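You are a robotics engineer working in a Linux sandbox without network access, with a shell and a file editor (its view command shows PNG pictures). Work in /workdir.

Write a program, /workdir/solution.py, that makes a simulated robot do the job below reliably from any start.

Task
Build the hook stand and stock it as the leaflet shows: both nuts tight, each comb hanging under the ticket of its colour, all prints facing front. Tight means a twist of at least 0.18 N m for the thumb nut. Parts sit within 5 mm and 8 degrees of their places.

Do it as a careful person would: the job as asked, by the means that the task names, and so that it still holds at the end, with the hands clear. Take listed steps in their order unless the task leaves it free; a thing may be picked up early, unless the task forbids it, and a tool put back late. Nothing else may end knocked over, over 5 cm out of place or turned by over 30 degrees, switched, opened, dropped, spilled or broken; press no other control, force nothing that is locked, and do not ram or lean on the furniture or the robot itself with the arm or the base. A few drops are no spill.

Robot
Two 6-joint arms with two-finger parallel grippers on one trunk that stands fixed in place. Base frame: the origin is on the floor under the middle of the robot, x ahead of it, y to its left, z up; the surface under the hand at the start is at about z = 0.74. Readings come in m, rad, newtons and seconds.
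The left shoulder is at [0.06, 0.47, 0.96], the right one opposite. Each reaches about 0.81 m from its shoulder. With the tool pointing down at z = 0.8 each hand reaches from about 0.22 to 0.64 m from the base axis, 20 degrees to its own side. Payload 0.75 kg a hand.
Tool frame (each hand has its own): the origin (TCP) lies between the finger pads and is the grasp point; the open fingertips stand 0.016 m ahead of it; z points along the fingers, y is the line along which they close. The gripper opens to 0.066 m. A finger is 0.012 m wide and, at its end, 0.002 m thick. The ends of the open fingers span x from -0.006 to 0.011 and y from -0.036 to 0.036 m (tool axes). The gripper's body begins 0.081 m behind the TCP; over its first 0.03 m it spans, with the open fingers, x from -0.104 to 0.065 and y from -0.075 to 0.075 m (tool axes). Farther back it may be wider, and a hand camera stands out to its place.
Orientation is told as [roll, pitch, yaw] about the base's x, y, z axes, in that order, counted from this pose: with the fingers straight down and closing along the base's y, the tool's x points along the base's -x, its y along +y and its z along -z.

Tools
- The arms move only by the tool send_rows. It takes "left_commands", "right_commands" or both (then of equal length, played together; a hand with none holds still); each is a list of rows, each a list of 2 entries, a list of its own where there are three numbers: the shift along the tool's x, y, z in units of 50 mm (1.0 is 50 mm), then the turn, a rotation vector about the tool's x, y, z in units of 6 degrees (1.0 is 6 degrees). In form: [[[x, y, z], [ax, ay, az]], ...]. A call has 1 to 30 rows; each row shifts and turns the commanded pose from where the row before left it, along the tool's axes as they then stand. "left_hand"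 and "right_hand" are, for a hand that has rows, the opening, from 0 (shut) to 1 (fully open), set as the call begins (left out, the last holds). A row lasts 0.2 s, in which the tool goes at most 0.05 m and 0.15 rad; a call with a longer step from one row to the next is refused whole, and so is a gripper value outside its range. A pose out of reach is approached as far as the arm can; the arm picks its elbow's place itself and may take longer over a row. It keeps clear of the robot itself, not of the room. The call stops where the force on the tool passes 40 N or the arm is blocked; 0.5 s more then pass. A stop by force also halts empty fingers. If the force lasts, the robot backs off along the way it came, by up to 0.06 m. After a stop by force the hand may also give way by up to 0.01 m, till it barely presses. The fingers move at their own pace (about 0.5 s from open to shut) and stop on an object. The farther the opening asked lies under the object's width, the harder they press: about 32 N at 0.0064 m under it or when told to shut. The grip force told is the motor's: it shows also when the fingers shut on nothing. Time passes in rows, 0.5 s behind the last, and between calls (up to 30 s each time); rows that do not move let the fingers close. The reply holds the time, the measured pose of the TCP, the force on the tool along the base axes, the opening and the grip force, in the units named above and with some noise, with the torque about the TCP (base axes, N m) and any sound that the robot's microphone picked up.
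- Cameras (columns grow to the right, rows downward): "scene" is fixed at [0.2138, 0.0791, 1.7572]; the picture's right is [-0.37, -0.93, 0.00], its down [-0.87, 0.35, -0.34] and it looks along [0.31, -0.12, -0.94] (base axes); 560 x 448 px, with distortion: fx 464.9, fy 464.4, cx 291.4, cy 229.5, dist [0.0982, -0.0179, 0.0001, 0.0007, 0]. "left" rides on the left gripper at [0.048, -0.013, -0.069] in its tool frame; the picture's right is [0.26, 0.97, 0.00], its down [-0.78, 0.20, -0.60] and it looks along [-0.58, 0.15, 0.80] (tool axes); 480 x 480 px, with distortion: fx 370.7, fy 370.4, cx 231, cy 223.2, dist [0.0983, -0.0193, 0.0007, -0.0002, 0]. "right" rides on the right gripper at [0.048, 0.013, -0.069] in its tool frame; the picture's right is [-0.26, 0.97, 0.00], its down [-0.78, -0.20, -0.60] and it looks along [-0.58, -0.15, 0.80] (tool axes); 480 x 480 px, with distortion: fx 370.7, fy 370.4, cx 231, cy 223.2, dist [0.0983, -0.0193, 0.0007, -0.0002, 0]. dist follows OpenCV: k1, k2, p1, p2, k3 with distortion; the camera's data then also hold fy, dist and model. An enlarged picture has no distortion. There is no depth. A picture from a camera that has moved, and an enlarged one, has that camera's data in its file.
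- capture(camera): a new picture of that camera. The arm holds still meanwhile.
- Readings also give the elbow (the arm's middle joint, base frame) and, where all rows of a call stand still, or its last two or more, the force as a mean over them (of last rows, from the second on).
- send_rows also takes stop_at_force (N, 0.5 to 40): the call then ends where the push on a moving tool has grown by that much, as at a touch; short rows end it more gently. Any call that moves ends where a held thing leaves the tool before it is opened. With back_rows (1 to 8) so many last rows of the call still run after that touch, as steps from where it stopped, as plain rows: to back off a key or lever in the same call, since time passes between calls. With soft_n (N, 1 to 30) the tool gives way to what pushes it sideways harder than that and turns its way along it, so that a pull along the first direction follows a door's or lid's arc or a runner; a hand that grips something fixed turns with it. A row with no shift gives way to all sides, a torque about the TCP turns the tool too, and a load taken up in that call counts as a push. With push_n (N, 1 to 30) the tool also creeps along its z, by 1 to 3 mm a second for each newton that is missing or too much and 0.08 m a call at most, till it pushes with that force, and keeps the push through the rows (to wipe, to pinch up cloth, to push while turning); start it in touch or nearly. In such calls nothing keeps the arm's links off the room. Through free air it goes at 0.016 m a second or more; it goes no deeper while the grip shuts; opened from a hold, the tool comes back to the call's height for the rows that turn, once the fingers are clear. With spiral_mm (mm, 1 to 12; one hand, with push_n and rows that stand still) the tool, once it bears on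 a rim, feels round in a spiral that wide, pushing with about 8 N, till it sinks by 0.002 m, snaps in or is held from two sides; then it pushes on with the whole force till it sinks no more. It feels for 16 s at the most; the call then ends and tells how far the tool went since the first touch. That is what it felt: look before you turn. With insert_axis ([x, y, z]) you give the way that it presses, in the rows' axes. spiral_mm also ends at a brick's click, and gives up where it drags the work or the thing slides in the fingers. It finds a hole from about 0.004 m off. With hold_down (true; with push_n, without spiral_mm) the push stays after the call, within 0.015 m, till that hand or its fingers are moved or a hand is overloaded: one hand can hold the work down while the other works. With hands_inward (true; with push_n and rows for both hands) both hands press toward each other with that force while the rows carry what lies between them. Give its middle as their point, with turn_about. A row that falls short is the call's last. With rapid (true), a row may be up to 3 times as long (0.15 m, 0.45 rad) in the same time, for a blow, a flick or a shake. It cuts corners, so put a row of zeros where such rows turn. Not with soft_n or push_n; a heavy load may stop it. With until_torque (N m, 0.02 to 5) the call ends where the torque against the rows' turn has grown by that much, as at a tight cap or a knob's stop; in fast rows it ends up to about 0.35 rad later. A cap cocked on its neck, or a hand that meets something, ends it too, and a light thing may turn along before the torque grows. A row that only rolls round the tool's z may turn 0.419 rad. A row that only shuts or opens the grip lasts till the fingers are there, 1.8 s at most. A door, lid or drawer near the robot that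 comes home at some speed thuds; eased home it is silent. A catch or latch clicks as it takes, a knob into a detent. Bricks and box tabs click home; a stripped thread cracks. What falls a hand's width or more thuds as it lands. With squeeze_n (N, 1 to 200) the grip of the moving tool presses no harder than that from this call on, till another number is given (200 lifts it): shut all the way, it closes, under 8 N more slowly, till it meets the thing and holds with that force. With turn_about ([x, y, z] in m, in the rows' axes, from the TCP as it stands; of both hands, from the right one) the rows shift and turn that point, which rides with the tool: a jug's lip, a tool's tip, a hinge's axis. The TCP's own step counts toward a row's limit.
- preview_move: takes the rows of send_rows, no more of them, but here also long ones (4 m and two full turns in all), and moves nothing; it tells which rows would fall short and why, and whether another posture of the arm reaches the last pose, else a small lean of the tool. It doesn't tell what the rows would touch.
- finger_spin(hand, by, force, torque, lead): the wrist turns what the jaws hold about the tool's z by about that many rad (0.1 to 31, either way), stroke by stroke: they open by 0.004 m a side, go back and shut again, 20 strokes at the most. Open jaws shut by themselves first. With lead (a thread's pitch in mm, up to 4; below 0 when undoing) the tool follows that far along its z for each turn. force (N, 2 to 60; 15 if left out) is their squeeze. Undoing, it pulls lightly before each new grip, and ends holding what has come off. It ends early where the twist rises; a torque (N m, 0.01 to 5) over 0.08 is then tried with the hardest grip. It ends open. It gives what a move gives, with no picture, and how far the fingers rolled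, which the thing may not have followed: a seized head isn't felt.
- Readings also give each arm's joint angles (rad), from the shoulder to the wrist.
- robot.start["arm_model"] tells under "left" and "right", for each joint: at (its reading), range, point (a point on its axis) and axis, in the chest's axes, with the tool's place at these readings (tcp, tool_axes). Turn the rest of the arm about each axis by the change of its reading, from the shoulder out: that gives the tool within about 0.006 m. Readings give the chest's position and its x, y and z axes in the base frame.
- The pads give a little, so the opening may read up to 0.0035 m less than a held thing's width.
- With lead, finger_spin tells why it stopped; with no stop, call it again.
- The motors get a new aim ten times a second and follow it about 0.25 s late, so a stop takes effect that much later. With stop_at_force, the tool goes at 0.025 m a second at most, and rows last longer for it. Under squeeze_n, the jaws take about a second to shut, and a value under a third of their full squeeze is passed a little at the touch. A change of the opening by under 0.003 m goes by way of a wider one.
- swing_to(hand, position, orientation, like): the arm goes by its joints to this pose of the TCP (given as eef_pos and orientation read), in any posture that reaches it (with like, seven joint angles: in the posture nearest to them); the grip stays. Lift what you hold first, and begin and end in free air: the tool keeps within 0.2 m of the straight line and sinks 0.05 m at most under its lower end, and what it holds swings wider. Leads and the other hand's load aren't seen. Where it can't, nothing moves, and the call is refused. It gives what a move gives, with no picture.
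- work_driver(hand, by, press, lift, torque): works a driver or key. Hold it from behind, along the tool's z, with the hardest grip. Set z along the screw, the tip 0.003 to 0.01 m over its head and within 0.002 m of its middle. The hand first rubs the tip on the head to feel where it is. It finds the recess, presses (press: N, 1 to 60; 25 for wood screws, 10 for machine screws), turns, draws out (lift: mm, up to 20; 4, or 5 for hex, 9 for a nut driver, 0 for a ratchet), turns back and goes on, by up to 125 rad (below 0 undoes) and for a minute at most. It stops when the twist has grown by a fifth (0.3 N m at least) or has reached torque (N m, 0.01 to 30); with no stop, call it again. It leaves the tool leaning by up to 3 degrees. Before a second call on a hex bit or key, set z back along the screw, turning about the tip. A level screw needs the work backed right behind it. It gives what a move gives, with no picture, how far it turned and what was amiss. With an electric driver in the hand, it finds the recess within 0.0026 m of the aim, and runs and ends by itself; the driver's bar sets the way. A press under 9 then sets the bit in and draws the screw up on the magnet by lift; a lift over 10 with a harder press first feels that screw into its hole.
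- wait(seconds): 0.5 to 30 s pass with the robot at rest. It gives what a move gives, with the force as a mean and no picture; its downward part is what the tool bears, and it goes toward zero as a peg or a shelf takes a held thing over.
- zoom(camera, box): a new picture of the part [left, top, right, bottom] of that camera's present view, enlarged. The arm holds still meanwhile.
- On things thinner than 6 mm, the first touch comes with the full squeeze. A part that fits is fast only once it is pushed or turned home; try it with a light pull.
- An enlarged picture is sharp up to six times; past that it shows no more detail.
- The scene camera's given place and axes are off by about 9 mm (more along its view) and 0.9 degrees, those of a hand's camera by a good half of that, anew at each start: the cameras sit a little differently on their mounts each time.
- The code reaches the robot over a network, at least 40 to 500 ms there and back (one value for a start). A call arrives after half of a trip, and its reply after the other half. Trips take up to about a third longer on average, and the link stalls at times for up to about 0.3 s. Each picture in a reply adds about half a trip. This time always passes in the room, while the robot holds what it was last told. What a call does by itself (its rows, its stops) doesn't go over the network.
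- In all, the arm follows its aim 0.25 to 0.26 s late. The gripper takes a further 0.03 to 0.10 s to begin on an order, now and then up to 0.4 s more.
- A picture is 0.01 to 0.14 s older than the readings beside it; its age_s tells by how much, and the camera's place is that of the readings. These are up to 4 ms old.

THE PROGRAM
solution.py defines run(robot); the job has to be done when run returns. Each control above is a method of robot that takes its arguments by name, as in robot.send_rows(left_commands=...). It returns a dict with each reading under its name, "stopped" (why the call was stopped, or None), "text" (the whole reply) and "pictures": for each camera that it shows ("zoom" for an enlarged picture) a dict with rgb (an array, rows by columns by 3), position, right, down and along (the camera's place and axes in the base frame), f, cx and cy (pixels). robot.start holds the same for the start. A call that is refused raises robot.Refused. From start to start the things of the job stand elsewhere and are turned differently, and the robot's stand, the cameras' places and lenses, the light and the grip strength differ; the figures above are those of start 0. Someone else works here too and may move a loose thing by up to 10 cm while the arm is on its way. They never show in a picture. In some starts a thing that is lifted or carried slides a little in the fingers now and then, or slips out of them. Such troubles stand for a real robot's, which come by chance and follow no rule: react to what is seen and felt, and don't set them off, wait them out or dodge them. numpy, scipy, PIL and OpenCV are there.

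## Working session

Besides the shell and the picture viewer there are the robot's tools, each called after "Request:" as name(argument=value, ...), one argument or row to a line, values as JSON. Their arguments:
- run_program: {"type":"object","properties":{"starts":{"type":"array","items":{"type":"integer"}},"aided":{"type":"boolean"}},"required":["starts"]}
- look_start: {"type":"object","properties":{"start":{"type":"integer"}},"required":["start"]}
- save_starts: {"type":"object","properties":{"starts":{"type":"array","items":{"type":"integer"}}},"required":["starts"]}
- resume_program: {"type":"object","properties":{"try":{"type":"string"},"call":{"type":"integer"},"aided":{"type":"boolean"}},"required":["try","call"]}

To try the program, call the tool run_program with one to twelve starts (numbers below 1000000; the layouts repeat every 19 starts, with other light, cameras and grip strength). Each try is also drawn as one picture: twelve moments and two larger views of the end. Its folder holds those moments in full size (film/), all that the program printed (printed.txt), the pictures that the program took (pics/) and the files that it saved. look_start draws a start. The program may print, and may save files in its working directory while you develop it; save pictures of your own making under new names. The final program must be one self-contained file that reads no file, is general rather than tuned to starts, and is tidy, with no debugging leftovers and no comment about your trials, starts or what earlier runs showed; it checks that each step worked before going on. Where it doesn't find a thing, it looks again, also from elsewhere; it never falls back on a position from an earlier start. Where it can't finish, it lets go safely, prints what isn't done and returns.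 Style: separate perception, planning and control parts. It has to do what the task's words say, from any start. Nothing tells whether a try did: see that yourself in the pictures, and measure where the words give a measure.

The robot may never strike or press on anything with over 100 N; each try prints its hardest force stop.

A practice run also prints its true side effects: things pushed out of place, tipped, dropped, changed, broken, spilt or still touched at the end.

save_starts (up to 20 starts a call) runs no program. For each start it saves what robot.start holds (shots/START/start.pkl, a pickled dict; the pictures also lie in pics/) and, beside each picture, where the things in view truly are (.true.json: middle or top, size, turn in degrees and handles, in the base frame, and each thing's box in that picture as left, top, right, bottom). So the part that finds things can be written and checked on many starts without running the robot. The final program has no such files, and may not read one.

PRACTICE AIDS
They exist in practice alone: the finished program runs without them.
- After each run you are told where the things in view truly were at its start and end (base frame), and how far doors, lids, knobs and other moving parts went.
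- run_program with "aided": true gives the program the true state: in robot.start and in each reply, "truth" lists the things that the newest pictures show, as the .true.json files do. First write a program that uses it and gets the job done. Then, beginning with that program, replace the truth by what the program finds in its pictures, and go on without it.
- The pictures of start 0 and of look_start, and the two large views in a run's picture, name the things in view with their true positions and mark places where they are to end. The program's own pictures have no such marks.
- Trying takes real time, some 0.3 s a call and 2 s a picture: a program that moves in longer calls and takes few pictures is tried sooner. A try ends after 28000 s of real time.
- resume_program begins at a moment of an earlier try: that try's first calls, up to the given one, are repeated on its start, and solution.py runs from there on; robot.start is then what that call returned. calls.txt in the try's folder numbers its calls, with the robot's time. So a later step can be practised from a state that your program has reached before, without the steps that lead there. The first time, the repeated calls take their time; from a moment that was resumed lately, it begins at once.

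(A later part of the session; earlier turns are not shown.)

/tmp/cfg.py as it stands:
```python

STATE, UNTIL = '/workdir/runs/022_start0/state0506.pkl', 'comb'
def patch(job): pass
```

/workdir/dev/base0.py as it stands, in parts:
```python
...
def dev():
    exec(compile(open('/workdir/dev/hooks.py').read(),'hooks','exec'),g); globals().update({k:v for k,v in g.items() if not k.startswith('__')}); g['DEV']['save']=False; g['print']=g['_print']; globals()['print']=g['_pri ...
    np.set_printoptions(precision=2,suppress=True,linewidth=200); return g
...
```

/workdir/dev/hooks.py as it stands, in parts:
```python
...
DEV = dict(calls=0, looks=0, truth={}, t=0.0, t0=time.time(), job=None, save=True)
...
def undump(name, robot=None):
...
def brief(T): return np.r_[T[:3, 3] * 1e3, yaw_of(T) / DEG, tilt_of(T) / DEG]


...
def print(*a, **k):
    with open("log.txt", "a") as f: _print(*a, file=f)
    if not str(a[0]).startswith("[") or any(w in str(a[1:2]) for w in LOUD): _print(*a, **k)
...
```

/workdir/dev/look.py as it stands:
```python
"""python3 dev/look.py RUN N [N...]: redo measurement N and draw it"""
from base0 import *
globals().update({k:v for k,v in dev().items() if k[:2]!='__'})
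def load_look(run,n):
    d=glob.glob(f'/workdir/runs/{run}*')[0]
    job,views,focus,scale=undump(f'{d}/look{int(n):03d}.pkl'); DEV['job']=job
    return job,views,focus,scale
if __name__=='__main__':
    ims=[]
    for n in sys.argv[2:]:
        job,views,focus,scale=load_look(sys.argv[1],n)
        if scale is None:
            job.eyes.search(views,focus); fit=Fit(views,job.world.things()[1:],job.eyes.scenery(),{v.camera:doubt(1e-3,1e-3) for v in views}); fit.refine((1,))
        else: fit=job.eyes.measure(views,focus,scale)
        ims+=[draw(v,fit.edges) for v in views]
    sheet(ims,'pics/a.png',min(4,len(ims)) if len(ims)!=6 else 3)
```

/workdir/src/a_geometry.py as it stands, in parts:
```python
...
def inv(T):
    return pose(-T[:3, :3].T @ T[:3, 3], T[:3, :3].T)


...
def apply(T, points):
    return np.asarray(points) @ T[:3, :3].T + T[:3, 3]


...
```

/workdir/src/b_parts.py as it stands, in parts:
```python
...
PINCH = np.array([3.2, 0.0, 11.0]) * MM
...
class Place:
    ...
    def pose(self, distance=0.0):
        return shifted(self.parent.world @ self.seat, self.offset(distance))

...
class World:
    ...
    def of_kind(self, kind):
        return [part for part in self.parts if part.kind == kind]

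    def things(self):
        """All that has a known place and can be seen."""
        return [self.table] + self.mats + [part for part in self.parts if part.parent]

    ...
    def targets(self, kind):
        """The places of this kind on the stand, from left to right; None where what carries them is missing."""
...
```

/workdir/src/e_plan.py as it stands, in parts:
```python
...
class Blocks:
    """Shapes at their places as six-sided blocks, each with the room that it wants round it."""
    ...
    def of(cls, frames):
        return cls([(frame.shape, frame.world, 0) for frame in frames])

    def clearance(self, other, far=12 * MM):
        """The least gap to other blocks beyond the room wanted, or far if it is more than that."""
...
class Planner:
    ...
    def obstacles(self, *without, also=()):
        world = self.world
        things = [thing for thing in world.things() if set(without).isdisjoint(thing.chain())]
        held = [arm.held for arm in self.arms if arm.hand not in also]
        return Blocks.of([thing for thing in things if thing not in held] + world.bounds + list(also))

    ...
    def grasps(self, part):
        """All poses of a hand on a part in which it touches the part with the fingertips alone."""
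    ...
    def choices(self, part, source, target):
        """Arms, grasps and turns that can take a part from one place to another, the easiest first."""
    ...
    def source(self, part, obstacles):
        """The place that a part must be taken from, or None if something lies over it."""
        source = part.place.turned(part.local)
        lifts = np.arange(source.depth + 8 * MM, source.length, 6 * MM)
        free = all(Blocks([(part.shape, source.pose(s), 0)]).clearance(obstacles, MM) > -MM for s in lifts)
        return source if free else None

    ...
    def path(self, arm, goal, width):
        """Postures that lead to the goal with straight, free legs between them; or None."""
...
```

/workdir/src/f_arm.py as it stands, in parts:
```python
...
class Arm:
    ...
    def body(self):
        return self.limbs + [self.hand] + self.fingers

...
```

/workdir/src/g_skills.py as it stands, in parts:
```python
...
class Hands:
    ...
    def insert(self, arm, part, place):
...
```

View /workdir/pics/a.png

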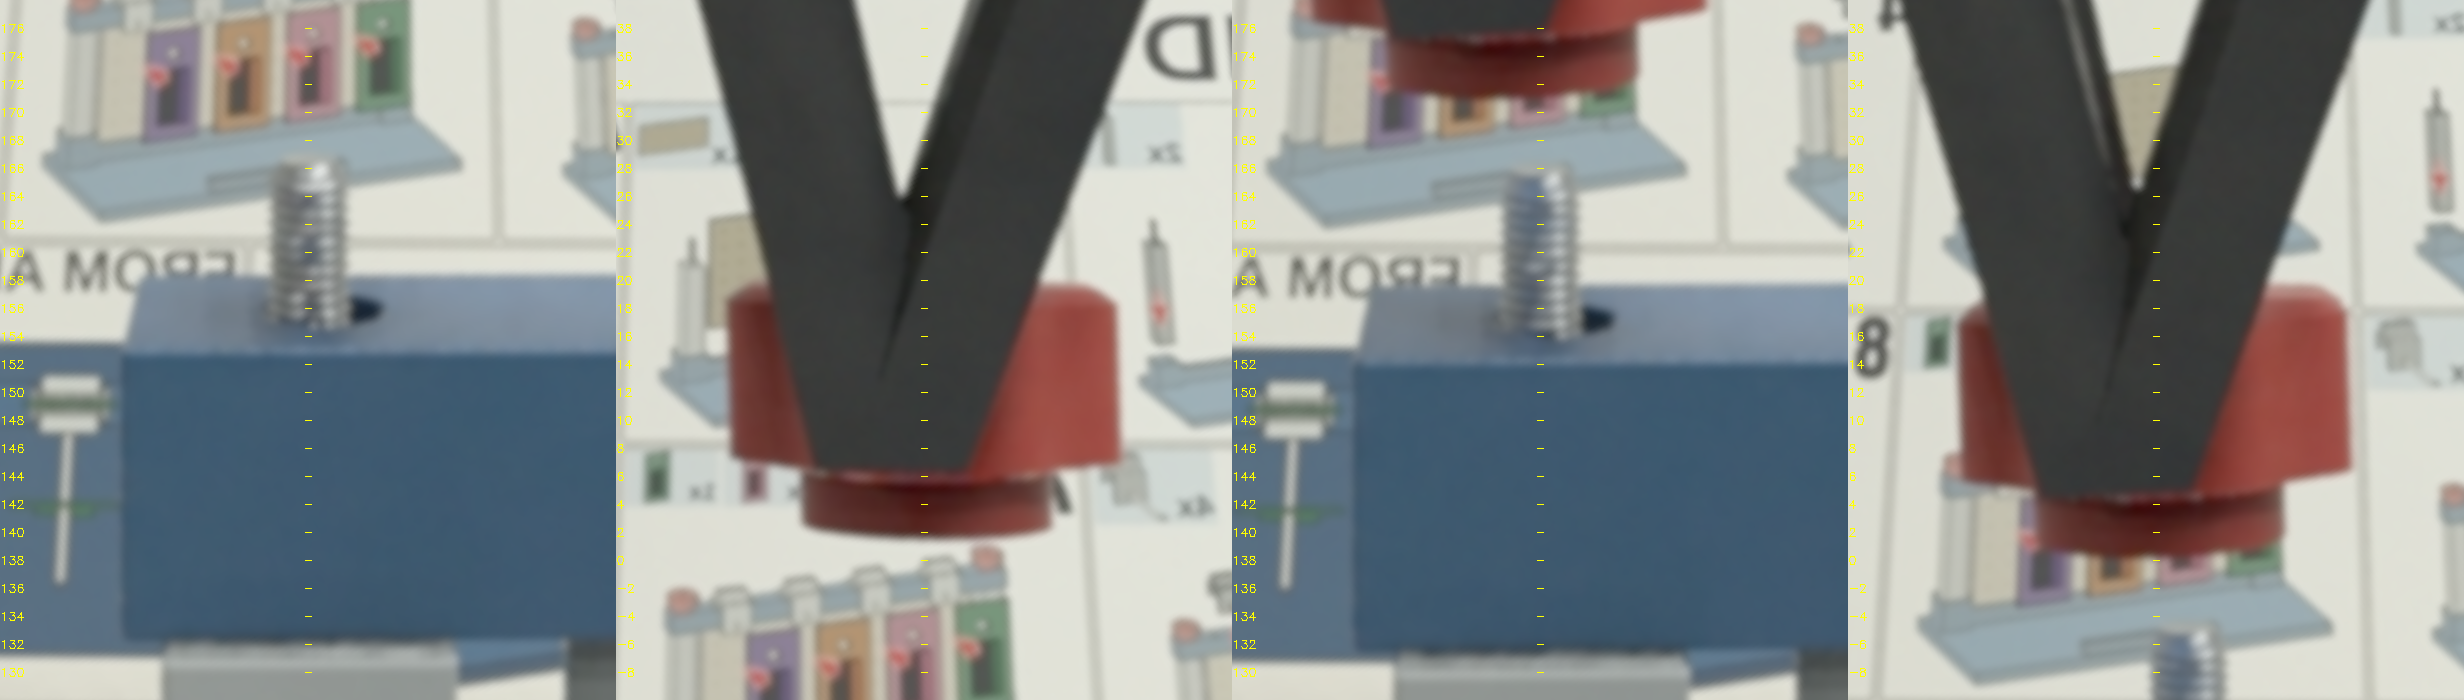

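```bash
cd /workdir && cat > /tmp/n4.py <<'E'
import sys; sys.path.insert(0,'/workdir/dev')
from look import *
G=dev.__globals__['g']; G['say']=lambda *a:None
job=undump('/workdir/runs/023_start0/state0615.pkl'); DEV['job']=job; w,pl=job.world,job.planner
def who(arm,T,width,part):
    r=[]
    for k,item in enumerate(pl.body(arm,T,width)):
        for t in w.things()+w.bounds:
            if t is not part:
                c=Blocks([item]).clearance(Blocks.of([t]))
                if c<0.002: r.append((k,t.name,round(c*1e3,1)))
    return r
part=w.of_kind('hook')[3]; obs=pl.obstacles(part); src=pl.source(part,obs); tg=w.targets('hook')[0]; gr=pl.grasps(part)
for cost,arm,i,place in pl.choices(part,src,tg)[:24]:
    if gr.poses[i][2,0]>0: continue
    print(round(cost,2),(apply(gr.poses[i],PINCH)*1e3).round(),gr.poses[i][:3,2].round(2),who(arm,src.pose()@gr.poses[i],gr.widths[i],part),[who(arm,place.pose(s)@gr.poses[i],gr.widths[i],part) for s in place.marks])
for p in w.parts[:7]: print(p.name,brief(inv(w.base.world)@p.world))
E
python3 /tmp/n4.py
```

```text
1.1 [ 0.  0. -3.] [ 0.    0.87 -0.5 ] [(0, 'keep out', np.float64(-8.2)), (4, 'keep out', np.float64(-16.3))] [[(0, 'panel', np.float64(0.2)), (0, 'bar', np.float64(-12.9)), (1, 'bar', np.float64(1.9)), (2, 'bar', np.float64(1.9))], [(0, 'bar', np.float64(-7.4))], [(0, 'bar', np.float64(0.6))], []]
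1.25 [ 0. -8. -4.] [ 0.    0.87 -0.5 ] [(0, 'keep out', np.float64(-13.1)), (4, 'keep out', np.float64(-17.3))] [[(0, 'panel', np.float64(-0.8)), (0, 'bar', np.float64(-12.9)), (1, 'bar', np.float64(1.9)), (2, 'bar', np.float64(1.9))], [(0, 'bar', np.float64(-8.4))], [(0, 'bar', np.float64(-0.4))], []]
1.49 [ 0.  8. -4.] [ 0.    0.87 -0.5 ] [(0, 'keep out', np.float64(-5.1)), (4, 'keep out', np.float64(-17.2))] [[(0, 'panel', np.float64(-0.9)), (0, 'bar', np.float64(-12.9)), (1, 'bar', np.float64(1.9)), (2, 'bar', np.float64(1.9))], [(0, 'bar', np.float64(-8.4))], [(0, 'bar', np.float64(-0.4))], []]
1.56 [ 0.  0. 10.] [ 0.    0.87 -0.5 ] [(1, 'right mat', np.float64(1.8)), (2, 'right mat', np.float64(1.8)), (4, 'keep out', np.float64(-3.4))] [[(0, 'bar', np.float64(-10.4)), (1, 'bar', np.float64(1.2)), (2, 'bar', np.float64(1.2))], [], [], []]
1.56 [ 0.  0. -3.] [ 0.    0.94 -0.34] [(0, 'keep out', np.float64(-40.2)), (4, 'keep out', np.float64(-49.0))] [[(0, 'panel', np.float64(-3.1)), (0, 'bar', np.float64(-12.9)), (1, 'bar', np.float64(1.9)), (2, 'bar', np.float64(1.9))], [(0, 'panel', np.float64(-1.1)), (0, 'bar', np.float64(-12.9))], [(0, 'bar', np.float64(-10.9))], []]
1.57 [ 0. -8. -4.] [ 0.    0.77 -0.64] [] [[(0, 'bar', np.float64(-6.7)), (1, 'bar', np.float64(1.9)), (2, 'bar', np.float64(1.9))], [], [], []]
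1.62 [ 0.  0. -3.] [ 0.    0.77 -0.64] [] [[(0, 'bar', np.float64(-5.7)), (1, 'bar', np.float64(1.9)), (2, 'bar', np.float64(1.9))], [], [], []]
1.8 [ 0.  8. -4.] [ 0.    0.94 -0.34] [(0, 'keep out', np.float64(-38.4)), (4, 'keep out', np.float64(-49.9))] [[(0, 'panel', np.float64(-3.1)), (0, 'bar', np.float64(-12.9)), (1, 'bar', np.float64(1.9)), (2, 'bar', np.float64(1.9))], [(0, 'panel', np.float64(-2.1)), (0, 'bar', np.float64(-12.9))], [(0, 'bar', np.float64(-10.9))], [(0, 'bar', np.float64(0.3))]]
1.84 [ 0.  0. 10.] [ 0.    0.94 -0.34] [(0, 'keep out', np.float64(-28.0)), (4, 'keep out', np.float64(-36.2))] [[(0, 'panel', np.float64(-3.0)), (0, 'bar', np.float64(-12.9)), (1, 'bar', np.float64(1.6)), (2, 'bar', np.float64(1.6))], [(0, 'bar', np.float64(-11.7))], [(0, 'bar', np.float64(-3.7))], []]
1.86 [ 0. -8. -4.] [ 0.    0.94 -0.34] [(0, 'keep out', np.float64(-43.9)), (4, 'keep out', np.float64(-50.1))] [[(0, 'panel', np.float64(-3.1)), (0, 'bar', np.float64(-12.9)), (1, 'bar', np.float64(1.9)), (2, 'bar', np.float64(1.9))], [(0, 'panel', np.float64(-2.1)), (0, 'bar', np.float64(-12.9))], [(0, 'bar', np.float64(-10.9))], []]
2.21 [ 0.  0. 10.] [ 0.    0.77 -0.64] [(1, 'right mat', np.float64(1.7)), (2, 'right mat', np.float64(1.7))] [[(1, 'bar', np.float64(1.1)), (2, 'bar', np.float64(1.1))], [], [], []]
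2.24 [ 0.  8. -4.] [ 0.    0.77 -0.64] [] [[(0, 'bar', np.float64(-6.7)), (1, 'bar', np.float64(1.9)), (2, 'bar', np.float64(1.9))], [], [], []]
base [0. 0. 0. 0. 0.]
upright [  43.15 -150.29   16.71  -89.59    0.29]
upright [ 42.96 150.57  14.28 -89.52   0.28]
panel [42.8  -0.41 13.43 -0.06  1.32]
bar [ 44.36  -0.28 148.97  -0.11   0.89]
nut [  42.34 -151.1   170.5    21.03    0.38]
nut [ 42.13 149.78 169.25  20.73   0.22]
```

```bash
cd /workdir && ls && wc -l src/*.py dev/*.py && cat mk.sh build.sh && cat exp/go.py
```

```text
build.sh
dev
exp
mk.sh
pics
runs
shots
solution.py
src
src_old
start0
   266 src/a_geometry.py
   335 src/b_parts.py
   446 src/c_vision.py
   226 src/d_eyes.py
   420 src/e_plan.py
   288 src/f_arm.py
   271 src/g_skills.py
    93 src/h_job.py
    23 dev/an4.py
     9 dev/an4b.py
    28 dev/base0.py
     6 dev/cmp.py
    15 dev/common.py
    17 dev/grip1.py
    68 dev/grip2.py
   190 dev/hooks.py
    25 dev/kin0.py
    35 dev/lib0.py
    16 dev/look.py
    42 dev/measure.py
    54 dev/measure2.py
    23 dev/measure3.py
    42 dev/pparts.py
    18 dev/room.py
    15 dev/sheet.py
     4 dev/sub.py
     5 dev/t1.py
     8 dev/t_ev.py
    16 dev/t_looks.py
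    14 dev/t_plan.py
    14 dev/t_search.py
    27 dev/t_slide.py
     7 dev/t_survey.py
  3066 total
#!/bin/bash
# mk.sh STATE(run:call or -) UNTIL [exp file]
cd /workdir
if [ "$1" = "-" ]; then S=None; else S="'/workdir/runs/${1%:*}/state$(printf %04d ${1#*:}).pkl'"; fi
printf "\nSTATE, UNTIL = $S, '$2'\ndef patch(job): pass\n" > /tmp/cfg.py
./build.sh /tmp/cfg.py exp/go.py $3
#!/bin/bash
cd /workdir
if [ -z "$1" ]; then cat src/*.py > solution.py; else cat src/*.py dev/hooks.py "$@" > solution.py; fi
python3 -c "import ast;ast.parse(open('solution.py').read())"


def run(robot):
    job = begin(robot, STATE)
    try:
        if not STATE:
            job.survey(); job.calibrate(); checkpoint('calibrated')
        patch(job)
        troubles = 0
        while True:
            kind = next(job.open_places(), ['end'])[0]
            if kind == UNTIL and (kind != 'upright' or job.hands.near(job.world.base.world, job.planner.base_goal())): break
            try:
                if not job.advance(): break
                checkpoint(kind)
            except Trouble as t:
                troubles += 1
                if 'otherwise' not in str(t) or troubles > 5: raise
                say("TROUBLE", t)
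    except Exception as t:
        _print("FAILED", repr(t), [f"{f.name}:{f.lineno}" for f in traceback.extract_tb(t.__traceback__) if f.name not in ("_", "<lambda>")][-5:])
```

```bash
cd /workdir && cat src/a_geometry.py src/b_parts.py
```

```text
"""Builds the hook stand and stocks it, with two arms and three cameras.

The kit's shapes are known; where they are is measured by fitting their edges to pictures. One hand carries a
part while the other hand's camera watches it go in. The parts of this file: geometry, the kit, perception,
planning, control, and the job.
"""
import copy
import heapq
import itertools
from collections import namedtuple

import cv2
import numpy as np
from scipy.spatial import ConvexHull

MM = 0.001
DEG = np.pi / 180
UP = np.array([0.0, 0.0, 1.0])


class Trouble(Exception):
    """A step did not work; the message tells how."""


# ======================================================================================
# Geometry: poses are 4 x 4 matrices, twists are (shift, rotation vector)
# ======================================================================================

def rot(vector):
    return cv2.Rodrigues(np.asarray(vector, float))[0]


def about_y(angle):
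    cosine, sine = np.cos(angle), np.sin(angle)
    return np.array([[cosine, 0, sine], [0, 1, 0], [-sine, 0, cosine]])


def about_z(angle):
    cosine, sine = np.cos(angle), np.sin(angle)
    return np.array([[cosine, -sine, 0], [sine, cosine, 0], [0, 0, 1]])


def rotvec(matrix):
    """Rotation vector of a rotation matrix, exact also for very small turns."""
    skew = np.array([matrix[2, 1] - matrix[1, 2], matrix[0, 2] - matrix[2, 0], matrix[1, 0] - matrix[0, 1]]) / 2
    sine, cosine = np.linalg.norm(skew), (np.trace(matrix) - 1) / 2
    if cosine < -0.99:
        return cv2.Rodrigues(np.ascontiguousarray(matrix))[0].ravel()
    return skew * (np.arctan2(sine, cosine) / sine if sine > 1e-9 else 1.0)


def pose(position=(0, 0, 0), rotation=None):
    result = np.eye(4)
    result[:3, 3] = position
    if rotation is not None:
        result[:3, :3] = rotation
    return result


def at(x=0.0, y=0.0, z=0.0, yaw=0.0):
    """Pose from millimetres and degrees."""
    return pose(np.array([x, y, z]) * MM, about_z(yaw * DEG))


def inv(T):
    return pose(-T[:3, :3].T @ T[:3, 3], T[:3, :3].T)


def trued(T):
    """A pose freed of the rounding errors that pile up in its axes."""
    left, _, right = np.linalg.svd(T[:3, :3])
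    return pose(T[:3, 3], left @ right)


def apply(T, points):
    return np.asarray(points) @ T[:3, :3].T + T[:3, 3]


def shifted(T, shift):
    return pose(T[:3, 3] + shift, T[:3, :3])


def twisted(T, twist):
    """T shifted, and turned about its own origin, along the axes of its parent."""
    return pose(T[:3, 3] + twist[:3], rot(twist[3:]) @ T[:3, :3])


def twist_between(start, end):
    return np.concatenate([end[:3, 3] - start[:3, 3], rotvec(end[:3, :3] @ start[:3, :3].T)])


def gap_between(start, end):
    """Distance and angle between two poses."""
    twist = twist_between(start, end)
    return np.linalg.norm(twist[:3]), np.linalg.norm(twist[3:])


def yaw_of(T):
    return np.arctan2(T[1, 0] - T[0, 1], T[0, 0] + T[1, 1])


def tilt_of(T):
    return np.arccos(np.clip(T[2, 2], -1, 1))


def wrap(angle):
    return (angle + np.pi) % (2 * np.pi) - np.pi


def unit(vector):
    vector = np.asarray(vector, float)
    return vector / np.maximum(np.linalg.norm(vector, axis=-1, keepdims=True), 1e-12)


def cross(a, b):
    return a[..., [1, 2, 0]] * b[..., [2, 0, 1]] - a[..., [2, 0, 1]] * b[..., [1, 2, 0]]


class Solid:
    """A convex piece of a thing, from its corners in millimetres; edges blunter than smooth show only as outline."""

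    def __init__(self, corners, colour, smooth=0.0, edges=True, hollow=None):
        self.corners = np.asarray(corners, float) * MM
        self.colour, self.smooth, self.has_edges, self.hollow = colour, smooth, edges, hollow

    def faces_and_edges(self):
        hull = ConvexHull(self.corners)
        planes, face_of = [], []
        for equation in hull.equations:
            same = [i for i, plane in enumerate(planes) if np.abs(plane - equation).max() < 1e-6]
            face_of.append(same[0] if same else len(planes))
            if not same:
                planes.append(equation)
        edges = []
        for i, (triangle, neighbours) in enumerate(zip(hull.simplices, hull.neighbors)):
            for k, j in enumerate(neighbours):
                if j > i and face_of[i] != face_of[j]:
                    edges.append((triangle[(k + 1) % 3], triangle[(k + 2) % 3], face_of[i], face_of[j]))
        return np.array(planes), edges


class Shape:
    """A rigid thing made of convex solids, with the edges that a camera can see on it."""
    FACES = 14

    def __init__(self, solids, rings=()):
        self.solids = solids
        self.corners = np.vstack([solid.corners for solid in solids] + [ring[0] * MM for ring in rings])
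        self.planes = np.tile([0.0, 0.0, 0.0, -1.0], (len(solids), self.FACES, 1))
        self.colours = np.zeros((len(solids), self.FACES, 3))
        self.hulls = np.zeros((len(solids), 8, 3))
        self.hull_normals = np.tile(np.eye(3), (len(solids), 3, 1))
        ends, normals, outline, paint = [], [], [], []
        first = 0
        for i, solid in enumerate(solids):
            planes, edges = solid.faces_and_edges()
            self.planes[i, :len(planes)] = planes
            self.colours[i] = solid.colour
            if len(solid.corners) == 8 and len(planes) == 6:
                self.hulls[i], self.hull_normals[i, 3:] = solid.corners, planes[:, :3]
            else:
                self.hulls[i] = list(itertools.product(*zip(solid.corners.min(0), solid.corners.max(0))))
            if solid.hollow is not None:
                self.colours[i, :len(planes)][planes[:, :3] @ solid.hollow > 0.99] *= 0.55
            for a, b, f, g in edges if solid.has_edges else ():
                ends.append((first + a, first + b))
                normals.append((planes[f, :3], planes[g, :3]))
                outline.append(planes[f, :3] @ planes[g, :3] > np.cos(solid.smooth))
                paint.append(np.zeros(3))
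            first += len(solid.corners)
        for corners, normal, inner_colour in rings:
            for k in range(len(corners)):
                ends.append((first + k, first + (k + 1) % len(corners)))
                normals.append((normal, normal))
                outline.append(False)
                paint.append(inner_colour)
            first += len(corners)
        self.ends = np.array(ends, int).reshape(-1, 2)
        self.normals = np.array(normals, float).reshape(-1, 2, 3)
        self.outline_only = np.array(outline, bool)
        self.paint = np.array(paint, float).reshape(-1, 3)
        self.low, self.high = self.corners.min(0), self.corners.max(0)
        self.middle = (self.low + self.high) / 2
        self.radius = np.linalg.norm(self.high - self.low) / 2
        self.bounds = np.array(list(itertools.product(*zip(self.low, self.high))))
        self.colour = solids[0].colour
        volumes = np.array([ConvexHull(solid.corners).volume for solid in solids])
        self.balance = volumes @ [solid.corners.mean(0) for solid in solids] / volumes.sum()

    def resting_poses(self):
        """The ways in which it can lie on a level surface, with its balance point over the origin."""
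        hull, poses = ConvexHull(self.corners), []
        for plane in hull.equations:
            if any(T[2, :3] @ plane[:3] < -0.99 for T in poses):
                continue
            axis = np.cross(plane[:3], -UP + [1e-9, 0, 0])
            rotation = rot(unit(axis) * np.arccos(np.clip(-plane[2], -1, 1)))
            corners = (self.corners - self.balance) @ rotation.T
            feet = cv2.convexHull(np.float32(corners[corners[:, 2] < corners[:, 2].min() + 0.2 * MM, :2] / MM))
            if cv2.pointPolygonTest(feet, (0, 0), True) > -0.09 * corners[:, 2].min() / MM:
                poses.append(pose(-rotation @ self.balance - UP * corners[:, 2].min(), rotation))
        return poses


def box(x, y, z, colour, **options):
    return Solid(list(itertools.product(x, y, z)), colour, **options)


def span(half, middle=0.0):
    return middle - half, middle + half


def prism(section, axis, extent, colour, **options):
    """A convex section, given in the two other coordinates, drawn out along an axis."""
    return Solid([np.insert(np.array(point, float), axis, end) for point in section for end in extent],
                 colour, **options)


def circle(radius, middle=(0.0, 0.0, 0.0), count=12):
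    angles = (np.arange(count) + 0.5) * 2 * np.pi / count
    return np.column_stack([np.cos(angles), np.sin(angles), 0 * angles]) * radius * (1 + 1.6 / count ** 2) + middle


def rod(start, end, radius, colour, **options):
    axis = unit(np.subtract(end, start))
    across = unit(np.cross(axis, [0.0, 1.0, 0.0]))
    ring = circle(radius) @ np.array([across, np.cross(axis, across), axis])
    return Solid(np.vstack([ring + start, ring + end]), colour, smooth=50 * DEG, **options)


def pocket(middle, half, wall, z, lead, colour, ends=True):
    """Four mitred walls round a rectangular hole whose mouth is chamfered by lead (width, depth)."""
    section = [(0, z[0]), (wall, z[0]), (wall, z[1]), (lead[0], z[1]), (0, z[1] - lead[1])]
    walls = []
    for axis, side in itertools.product((0, 1) if ends else (0,), (-1, 1)):
        corners = []
        for (out, height), end in itertools.product(section, (-1, 1)):
            corner = [0.0, 0.0, height]
            corner[axis] = middle[axis] + side * (half[axis] + out)
            corner[1 - axis] = middle[1 - axis] + end * (half[1 - axis] + out * ends)
            corners.append(corner)
        walls.append(Solid(corners, colour, hollow=-side * np.eye(3)[axis]))
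    return walls


class Frame:
    """A place in a tree of poses; with a shape it is a thing that can be seen and hit."""

    def __init__(self, name, local, parent=None, shape=None):
        self.name, self.local, self.parent, self.shape = name, local, parent, shape

    @property
    def world(self):
        return self.local if self.parent is None else self.parent.world @ self.local

    @world.setter
    def world(self, T):
        self.local = trued(T if self.parent is None else inv(self.parent.world) @ T)

    def chain(self):
        return [self] + (self.parent.chain() if self.parent else [])

    def attach(self, parent):
        T = self.world
        self.parent = parent
        self.world = T


# ======================================================================================
# The kit and the grippers, in millimetres. A part's x points to the stand's back, z up.
# ======================================================================================

TABLE_HEIGHT = 0.74
ROOM_GREY = np.array([150.0, 148.0, 138.0])
BLUE, STEEL, WHITE, WIRE = (62, 108, 160), (200, 203, 200), (195, 198, 194), (210, 208, 200)
HOLDER, MAT, WOOD, BOARD = (78, 80, 80), (100, 106, 108), (205, 190, 150), (250, 228, 180)
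YELLOW, RED, BLACK, PAPER = (235, 205, 40), (160, 40, 36), (46, 46, 43), (235, 232, 220)
COLOURS = {"green": (25, 125, 65), "pink": (215, 105, 150), "orange": (225, 120, 45), "purple": (115, 65, 170)}
PALETTE = (BLUE, YELLOW, RED, *COLOURS.values())

PLATE_TOP, SOCKET_TOP, GROOVE_TOP, SLOT_TOP = 14.0, 44.0, 31.6, 23.9
POST_X, POST_Y, SLOT_X = 42.8, 150.0, -61.2
POST_LENGTH, STUD_TOP, BAR_HEIGHT, NUT_HEIGHT, PITCH = 135.0, 166.0, 20.0, 16.6, 1.0
SEATS = dict(zip(COLOURS, (102.0, 34.0, -34.0, -102.0)))
RIBS = (-120, -84, -52, -16, 16, 52, 84, 120)
HOOK_FLOOR, HOOK_TOP, HOOK_LEG = 2.0, 13.1, 26.9
WIRE_Z, WIRE_BEND, WIRE_TIP = -18.8, -70.0, (-83.5, 0.0, -14.3)
CARD_HEIGHT, HOLE_LOW, HOLE_TOP = 110.0, 86.2, 96.2
COMB_X = -47.3
MAT_TOP, RAIL_X, RAIL_TOP = 6.0, -0.3, 46.1

# Places in the kit's frame, which lies on the table between the two mats.
TABLE_FRONT, TABLE_END, MAT_X, MATS_Y = -165, -500, (-110, 214.2), ((200.3, 405), (-414.7, -210.4))
UPRIGHT_HOLDERS = ((185, 245), (185, 305))
TICKET_HOLDERS = ((-5, 240), (75, 240), (-5, 310), (75, 310))
COMB_HOLDERS = ((179.8, -335), (99.8, -255), (179.8, -255), (99.8, -335))
HOOK_HOLDERS = (-233, -285, -337, -389)
PANEL_HOLDER, SIGN_HOLDER = (50, 380), (-85, 275)


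def base_shape():
    plate = Solid([(x * (72.5 - cut), y * (170 - cut), z) for x in (-1, 1) for y in (-1, 1)
                   for cut, z in ((0.6, 2.5), (0, 3.1), (0, PLATE_TOP - 1.2), (1.2, PLATE_TOP))], BLUE)
    solids = [plate, box(span(58), span(155), (0, 2.5), BLACK, edges=False)]
    for y in (POST_Y, -POST_Y):
        solids += pocket((POST_X, y), (10.45, 10.45), 3.8, (PLATE_TOP, SOCKET_TOP), (1.3, 2.4), BLUE)
    solids += pocket((POST_X, 0), (2.05, 135.7), 3.8, (PLATE_TOP, GROOVE_TOP), (1.2, 2.4), BLUE, ends=False)
    return Shape(solids + pocket((SLOT_X, 0), (2.4, 60.5), 3.9, (PLATE_TOP, SLOT_TOP), (1.4, 2.2), BLUE))


def bar_shape():
    ribs = [prism([(y - 1.5, 20), (y + 1.5, 20), (y + 1.5, 21.2), (y + 0.4, 23), (y - 0.4, 23), (y - 1.5, 21.2)],
                  0, span(9), STEEL) for y in RIBS]
    holes = [(circle(4.4, (0, y, BAR_HEIGHT))[::-1], UP, (30, 45, 60)) for y in (POST_Y, -POST_Y)]
    return Shape([box(span(9.9), span(164), (0, BAR_HEIGHT), BLUE)] + ribs, holes)


def nut_shape():
    angles = (np.arange(8) + 0.5) * np.pi / 4
    grip = prism(np.column_stack([np.cos(angles), np.sin(angles)]) * 14.5, 2, (4.6, NUT_HEIGHT), RED, smooth=np.pi)
    return Shape([grip, rod((0, 0, 0), (0, 0, 4.6), 8, RED)],
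                 [(circle(3.2, (0, 0, NUT_HEIGHT), 8)[::-1], UP, (50, 25, 22))])


def hook_shape():
    legs = [prism([(side * 13.4, 0), (side * 10.4, 0), (side * 10.4, 3 - drop), (side * 12.4, -drop),
                   (side * 13.4, -drop)], 1, span(14), WHITE) for side, drop in ((-1, HOOK_LEG), (1, 12))]
    wire = [rod((-13.4, 0, WIRE_Z), (WIRE_BEND, 0, WIRE_Z), 1.9, WIRE), rod((WIRE_BEND, 0, WIRE_Z), WIRE_TIP, 1.9, WIRE)]
    return Shape([box(span(13.4), span(14), (0, HOOK_FLOOR), WHITE)] + legs + wire
                 + pocket((0, 0), (1.9, 10.4), 3.4, (HOOK_FLOOR, HOOK_TOP), (1.25, 2.15), WHITE))


def comb_shape(colour):
    card, knee = span(1.15), HOLE_TOP - 3.5
    solids = [box(card, span(26), (0, HOLE_LOW), colour), box(card, span(26), (HOLE_TOP, CARD_HEIGHT), colour),
              box((-5, -1.15), span(15), (12, 78), colour, edges=False)]
    for side in (-1, 1):
        solids.append(box(card, (side * 5.5, side * 26), (HOLE_LOW, knee), colour))
        solids.append(prism([(side * 26, knee), (side * 5.5, knee), (side * 2, HOLE_TOP), (side * 26, HOLE_TOP)],
                            0, card, colour))
    return Shape(solids)


def ticket_shape(colour):
    return Shape([box(span(1.4), span(23), (13.7, 41), colour), box(span(1.4), span(10), (0, 13.7), colour)])


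def holder(middle, half, wall, top):
    return pocket(middle, half, wall, (MAT_TOP, top), (0.01, 0.01), HOLDER)


def left_mat_shape():
    solids = [box(MAT_X, MATS_Y[0], (0, MAT_TOP), MAT)]
    for middle in UPRIGHT_HOLDERS:
        solids += holder(middle, (11.2, 11.2), 2.8, 26)
    for middle in TICKET_HOLDERS:
        solids += holder(middle, (2.2, 11.2), 2.7, 16.1)
    return Shape(solids + holder(SIGN_HOLDER, (2.4, 61), 2.9, 15.8) + holder(PANEL_HOLDER, (132.2, 1.9), 2.8, 32))


def right_mat_shape():
    solids = [box(MAT_X, MATS_Y[1], (0, MAT_TOP), MAT),
              box(span(9.5, RAIL_X), (-406.6, -215.3), (MAT_TOP, RAIL_TOP - 0.6), HOLDER)]
    for middle in COMB_HOLDERS:
        solids += holder(middle, (1.8, 27.2), 2.7, 21.2)
    return Shape(solids)


def finger_shape(side):
    """One finger in the tool's axes, with its tip's inner face at y = 0."""
    blade = Solid([(x, side * y, 16) for x in (-1.3, 8.7) for y in (-0.1, 1.3)]
                  + [(x, side * y, -28) for x in (-17.2, 17.4) for y in (4.4, 21.1)], BLACK)
    neck = Solid([(x, side * y, -28) for x in (-17.2, 17.4) for y in (4.4, 21.1)]
                 + [(x, side * y, -40) for x in (-22.5, 27) for y in (5.5, 26)], BLACK, edges=False)
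    return Shape([blade, neck, box((-26, 27), (side * 5.5, side * 26), (-70, -40), BLACK, edges=False)])


def hand_shape(side):
    plain = {"colour": BLACK, "edges": False}
    return Shape([box((-20, 30), span(76), (-102, -68), **plain), box((-36, 22), span(22), (-135, -80), **plain),
                  box((-108, -36), span(23), (-138, -86), **plain), box(span(33), span(33), (-215, -135), **plain),
                  box((41, 66), span(13, -side * 16), (-94, -69), **plain)])


SHAPES = {
    "base": base_shape(), "bar": bar_shape(), "nut": nut_shape(), "hook": hook_shape(),
    "upright": Shape([box(span(9.95), span(9.95), (0, POST_LENGTH), STEEL),
                      rod((0, 0, POST_LENGTH), (0, 0, STUD_TOP - 1), 2.9, WIRE)]),
    "panel": Shape([box(span(1.5), span(131), (0, 132), BOARD)]),
    "sign": Shape([box(span(2), span(60), (0, 35.8), YELLOW)]),
    **{f"{name} comb": comb_shape(colour) for name, colour in COLOURS.items()},
    **{f"{name} ticket": ticket_shape(colour) for name, colour in COLOURS.items()},
    "left mat": left_mat_shape(), "right mat": right_mat_shape(),
    "left hand": hand_shape(1), "right hand": hand_shape(-1),
    "first finger": finger_shape(1), "second finger": finger_shape(-1),
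    "upper arm": Shape([box((-85, 30), span(35), (-30, 335), BLACK, edges=False)]),
    "forearm": Shape([box(span(30), span(38), (-30, 330), BLACK, edges=False)]),
    "table": Shape([box((TABLE_FRONT, 470), (TABLE_END, 1200), (-30, 0), WOOD, edges=False)]),
    "keep out": Shape([prism([(250, 0), (480, 0), (480, 290), (415, 290)], 1, (-360, 340), PAPER),
                       box((470, 520), span(900), (0, 900), PAPER), box((-200, 470), (535, 900), (0, 110), PAPER),
                       box((-200, 470), (-900, -560), (0, 110), PAPER)]),
    "platform": Shape([box((-300, 180), span(600), (600, 835), BLACK)]),
}

X, Y = np.eye(3)[:2]
PINCH = np.array([3.2, 0.0, 11.0]) * MM

# Where the fingertips can pinch a part: the point, the line along which they close, the width there, and a cost.
Site = namedtuple("Site", "point axis width cost")
# What the job needs to know of a kind of part: its sites, the points that go in first, how many turns about z
# leave it as it is, and how much it minds being held off its balance.
Kind = namedtuple("Kind", "sites tips turns weight")
KINDS = {
    "base": Kind([Site((POST_X, y, 22), X, 11.7, 0.0) for y in (-115, -60, 0, 60, 115)]
                 + [Site((POST_X, y, 24.5), about_y(lean * DEG) @ X, 15, 1.5) for y in (-115, -60, 60, 115)
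                    for lean in (-20, 20)]
                 + [Site((SLOT_X, y, 21), X, 12.6, 0.2) for y in (-45, 0, 45)]
                 + [Site((POST_X, y, z), axis, 28.5, cost) for y in (POST_Y, -POST_Y)
                    for z, axis, cost in ((32, X, 0.0), (40.5, Y, 0.8))],
                 [(0, 170, 0), (0, -170, 0)], 1, 0.0),
    "upright": Kind([Site((0, 0, z), axis, 20, cost) for z, cost in ((122, 0.0), (100, 0.1)) for axis in (X, Y)],
                    [(0, 0, 0)], 4, 1.0),
    "panel": Kind([Site((0, y, 118), X, 3, 0.0) for y in (-50, -25, 0, 25, 50)], [(0, 131, 0), (0, -131, 0)], 1, 1.0),
    "bar": Kind([Site((0, y, 12), X, 19.8, 0.0) for y in (-34, 0, 34)], [(0, POST_Y, 0), (0, -POST_Y, 0)], 2, 1.5),
    "nut": Kind([Site((0, 0, 11.5), X, 27.5, 0.0)], [(0, 0, 0)], 8, 0.0),
    "hook": Kind([Site((0, 0, -3), X, 26.8, 0.0), Site((0, 0, 9.5), Y, 27.6, 0.1), Site((0, 0, 10), X, 10.6, 0.4),
                  Site((0, 8, -4), X, 26.8, 0.2), Site((0, -8, -4), X, 26.8, 0.2)], [(0, 14, -12), (0, -14, -12)], 1, 0.1),
    "comb": Kind([Site((0, y, 101), X, 2.3, 0.0) for y in (-15, 15)] + [Site((0, 0, 101), Y, 52, 0.6)],
                 [(0, 0, 91)], 1, 0.1),
    "ticket": Kind([Site((0, 0, 31), X, 2.8, 0.0), Site((0, 0, 32), Y, 46, 0.5)], [(0, 10, 0), (0, -10, 0)], 1, 0.0),
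    "sign": Kind([Site((0, y, 29), X, 4, 0.0) for y in (-20, 0, 20)], [(0, 60, 0), (0, -60, 0)], 1, 0.2),
}


class Part(Frame):
    """A loose part of the kit. Its place is None while it is held or lost."""
    tight = False

    def __init__(self, name):
        super().__init__(name, np.eye(4), None, SHAPES[name])
        self.colour, _, self.kind = name.rpartition(" ")
        self.tips = np.array(KINDS[self.kind].tips) * MM
        self.turns = [at(yaw=360 * k / KINDS[self.kind].turns) for k in range(KINDS[self.kind].turns)]
        self.place = None
        self.lies = []
        for T in sorted(self.shape.resting_poses(), key=tilt_of):
            if all((T @ turn)[2, :3] @ known[2, :3] < 0.99 for known in self.lies for turn in self.turns):
                self.lies.append(T)


class Missing(Trouble):
    def __init__(self, part):
        super().__init__(f"the {part.name} is not where it should be")
        self.part = part


class Place:
    """Where a part can sit. Its way leads from the seat into free air, in the parent's axes.

    The part is caught as long as it is less than depth along that way; play is its room there, against a slot's.
    """

    def __init__(self, parent, seat, depth=0.0, way=None, colour="", play=1.0):
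        self.parent, self.seat, self.depth, self.colour, self.play = parent, seat, depth * MM, colour, play
        self.way = np.array([(0, 0, 0), *(way or [(0, 0, depth + 20)])]) * MM
        self.marks = np.append(0, np.cumsum(np.linalg.norm(np.diff(self.way, axis=0), axis=1)))
        self.length = self.marks[-1]

    def offset(self, distance):
        """The shift from the seat at this distance along the way, in the base's axes."""
        shift = np.array([np.interp(distance, self.marks, axis) for axis in self.way.T])
        return self.parent.world[:3, :3] @ (shift + min(distance, 0) * unit(self.way[1]))

    def pose(self, distance=0.0):
        return shifted(self.parent.world @ self.seat, self.offset(distance))

    def turned(self, seat):
        """The same place for a part that sits in it like this."""
        place = copy.copy(self)
        place.seat = seat
        return place

    def progress(self, part):
        """How far along the way the part's tips are."""
        tip, distances = part.tips.mean(0), np.arange(-0.01, self.length, 0.25 * MM)
        shift = self.parent.world[:3, :3].T @ (apply(part.world, tip) - apply(self.pose(), tip))
        way = np.column_stack([np.interp(distances, self.marks, axis) for axis in self.way.T])
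        way += np.minimum(distances, 0)[:, None] * unit(self.way[1])
        return distances[np.linalg.norm(way - shift, axis=1).argmin()]

    def misfit(self, part):
        """Distance and angle between a part and the seat, in the best of its equal turns."""
        seats = [self.pose() @ turn for turn in part.turns]
        turn, seat = min(((gap_between(seat, part.world)[1], seat) for seat in seats), key=lambda entry: entry[0])
        points = np.vstack([part.tips, part.shape.middle])
        return np.linalg.norm(apply(seat, points) - apply(part.world, points), axis=1).max(), turn


class World:
    """The table with the kit on it, as far as it is known."""
    NAMES = ["base", "upright", "upright", "panel", "bar", "nut", "nut", "hook", "hook", "hook", "hook",
             *(f"{colour} {kind}" for kind in ("comb", "ticket") for colour in COLOURS), "sign"]
    STEPS = ["base", "upright", "panel", "bar", "nut", "hook", "comb", "ticket", "sign"]

    def __init__(self):
        self.table = Frame("table", pose(UP * TABLE_HEIGHT), None, SHAPES["table"])
        self.mats = [Frame(name, np.eye(4), self.table, SHAPES[name]) for name in ("left mat", "right mat")]
        self.bounds = [Frame("keep out", np.eye(4), self.table, SHAPES["keep out"]),
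                       Frame("platform", np.eye(4), None, SHAPES["platform"])]
        self.parts = [Part(name) for name in self.NAMES]
        self.base = self.parts[0]

    def of_kind(self, kind):
        return [part for part in self.parts if part.kind == kind]

    def things(self):
        """All that has a known place and can be seen."""
        return [self.table] + self.mats + [part for part in self.parts if part.parent]

    def ground(self, point):
        """The height of the table, mat or base plate under a point."""
        x, y, _ = apply(inv(self.table.world), point) / MM
        height = MAT_TOP * any(MAT_X[0] < x < MAT_X[1] and low < y < high for low, high in MATS_Y)
        if self.base.parent and (np.abs(apply(inv(self.base.world), point)) < self.base.shape.high)[:2].all():
            height = PLATE_TOP
        return TABLE_HEIGHT + height * MM

    def put(self, part, place, T=None):
        part.parent, part.place = place.parent, place
        part.world = place.pose() if T is None else T

    def lay(self, part, T):
        """Notes that a part lies loose."""
        self.put(part, Place(self.table, inv(self.table.world) @ T))

    @staticmethod
    def lose(part):
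        part.parent = part.place = None

    def holders(self, kind):
        """The places in which parts of this kind come."""
        seats, depth = {
            "upright": ([at(*spot, MAT_TOP) for spot in UPRIGHT_HOLDERS], 20),
            "panel": ([at(*PANEL_HOLDER, MAT_TOP, 90)], 26),
            "hook": ([at(RAIL_X, y, RAIL_TOP) for y in HOOK_HOLDERS], 27),
            "comb": ([at(*spot, MAT_TOP) @ pose(rotation=about_y(-1.5 * DEG)) for spot in COMB_HOLDERS], 15.2),
            "ticket": ([at(*spot, MAT_TOP) for spot in TICKET_HOLDERS], 10.1),
            "sign": ([at(*SIGN_HOLDER, MAT_TOP)], 9.8),
        }.get(kind, ([], 0))
        return [Place(self.table, seat, depth) for seat in seats]

    def targets(self, kind):
        """The places of this kind on the stand, from left to right; None where what carries them is missing."""
        base = self.base
        if kind in ("upright", "panel", "bar", "sign"):
            return {
                "upright": [Place(base, at(POST_X, y, PLATE_TOP), SOCKET_TOP - PLATE_TOP) for y in (POST_Y, -POST_Y)],
                "panel": [Place(base, at(POST_X, 0, PLATE_TOP), GROOVE_TOP - PLATE_TOP, [(0, 0, 38), (-36, 0, 42)])],
                "bar": [Place(base, at(POST_X, 0, PLATE_TOP + POST_LENGTH), STUD_TOP - POST_LENGTH)],
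                "sign": [Place(base, at(SLOT_X, 0, PLATE_TOP), SLOT_TOP - PLATE_TOP)],
            }[kind]
        carrier = {"nut": "upright", "hook": "bar", "comb": "hook", "ticket": "hook"}[kind]
        carriers = [place and self.sitting(place, carrier) for place in self.targets(carrier)]
        if kind == "nut":
            seat, depth = at(0, 0, POST_LENGTH + BAR_HEIGHT), STUD_TOP - POST_LENGTH - BAR_HEIGHT
            return [upright and Place(upright, seat, depth) for upright in carriers]
        if kind == "hook":
            way = [(0, 0, 16), (-2, 0, 24), (-2, 0, 45)]
            return [carriers[0] and Place(carriers[0], at(0, y, BAR_HEIGHT), 12, way) for y in SEATS.values()]
        if kind == "ticket":
            return [hook and Place(hook, at(0, 0, HOOK_FLOOR), HOOK_TOP - HOOK_FLOOR, colour=colour)
                    for hook, colour in zip(carriers, COLOURS)]
        seat, tip, rise = at(COMB_X, 0, WIRE_Z + 1.9 - HOLE_TOP), WIRE_TIP[0] - COMB_X, WIRE_TIP[2] - WIRE_Z
        way = [(0, 0, 3), (WIRE_BEND - COMB_X, 0, 3), (tip, 0, 3 + rise), (tip - 22, 0, 3 + rise)]
        return [hook and Place(hook, seat, 5 - tip, way, colour, 1.6) for hook, colour in zip(carriers, COLOURS)]

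    def finished(self, base_pose):
        """A world like this one in which the stand is complete."""
        world = World()
        world.table.local = self.table.local
        world.lay(world.base, base_pose)
        for kind in self.STEPS[1:]:
            for part, place in zip(world.of_kind(kind), world.targets(kind)):
                world.put(part, place)
        return world

    def sitting(self, place, kind):
        """The part of this kind that was put into a place, if any."""
        for part in self.of_kind(kind):
            if part.place and part.parent is place.parent and place.misfit(part)[0] < 20 * MM:
                return part
        return None

    def home(self, place, kind):
        """The part that fills a place as it should, if any."""
        part = self.sitting(place, kind)
        if part and part.colour == place.colour:
            shift, turn = place.misfit(part)
            fits = part.tight if kind == "nut" else turn < 6.5 * DEG
            return part if fits and shift < 3.5 * MM * place.play else None
        return None
```

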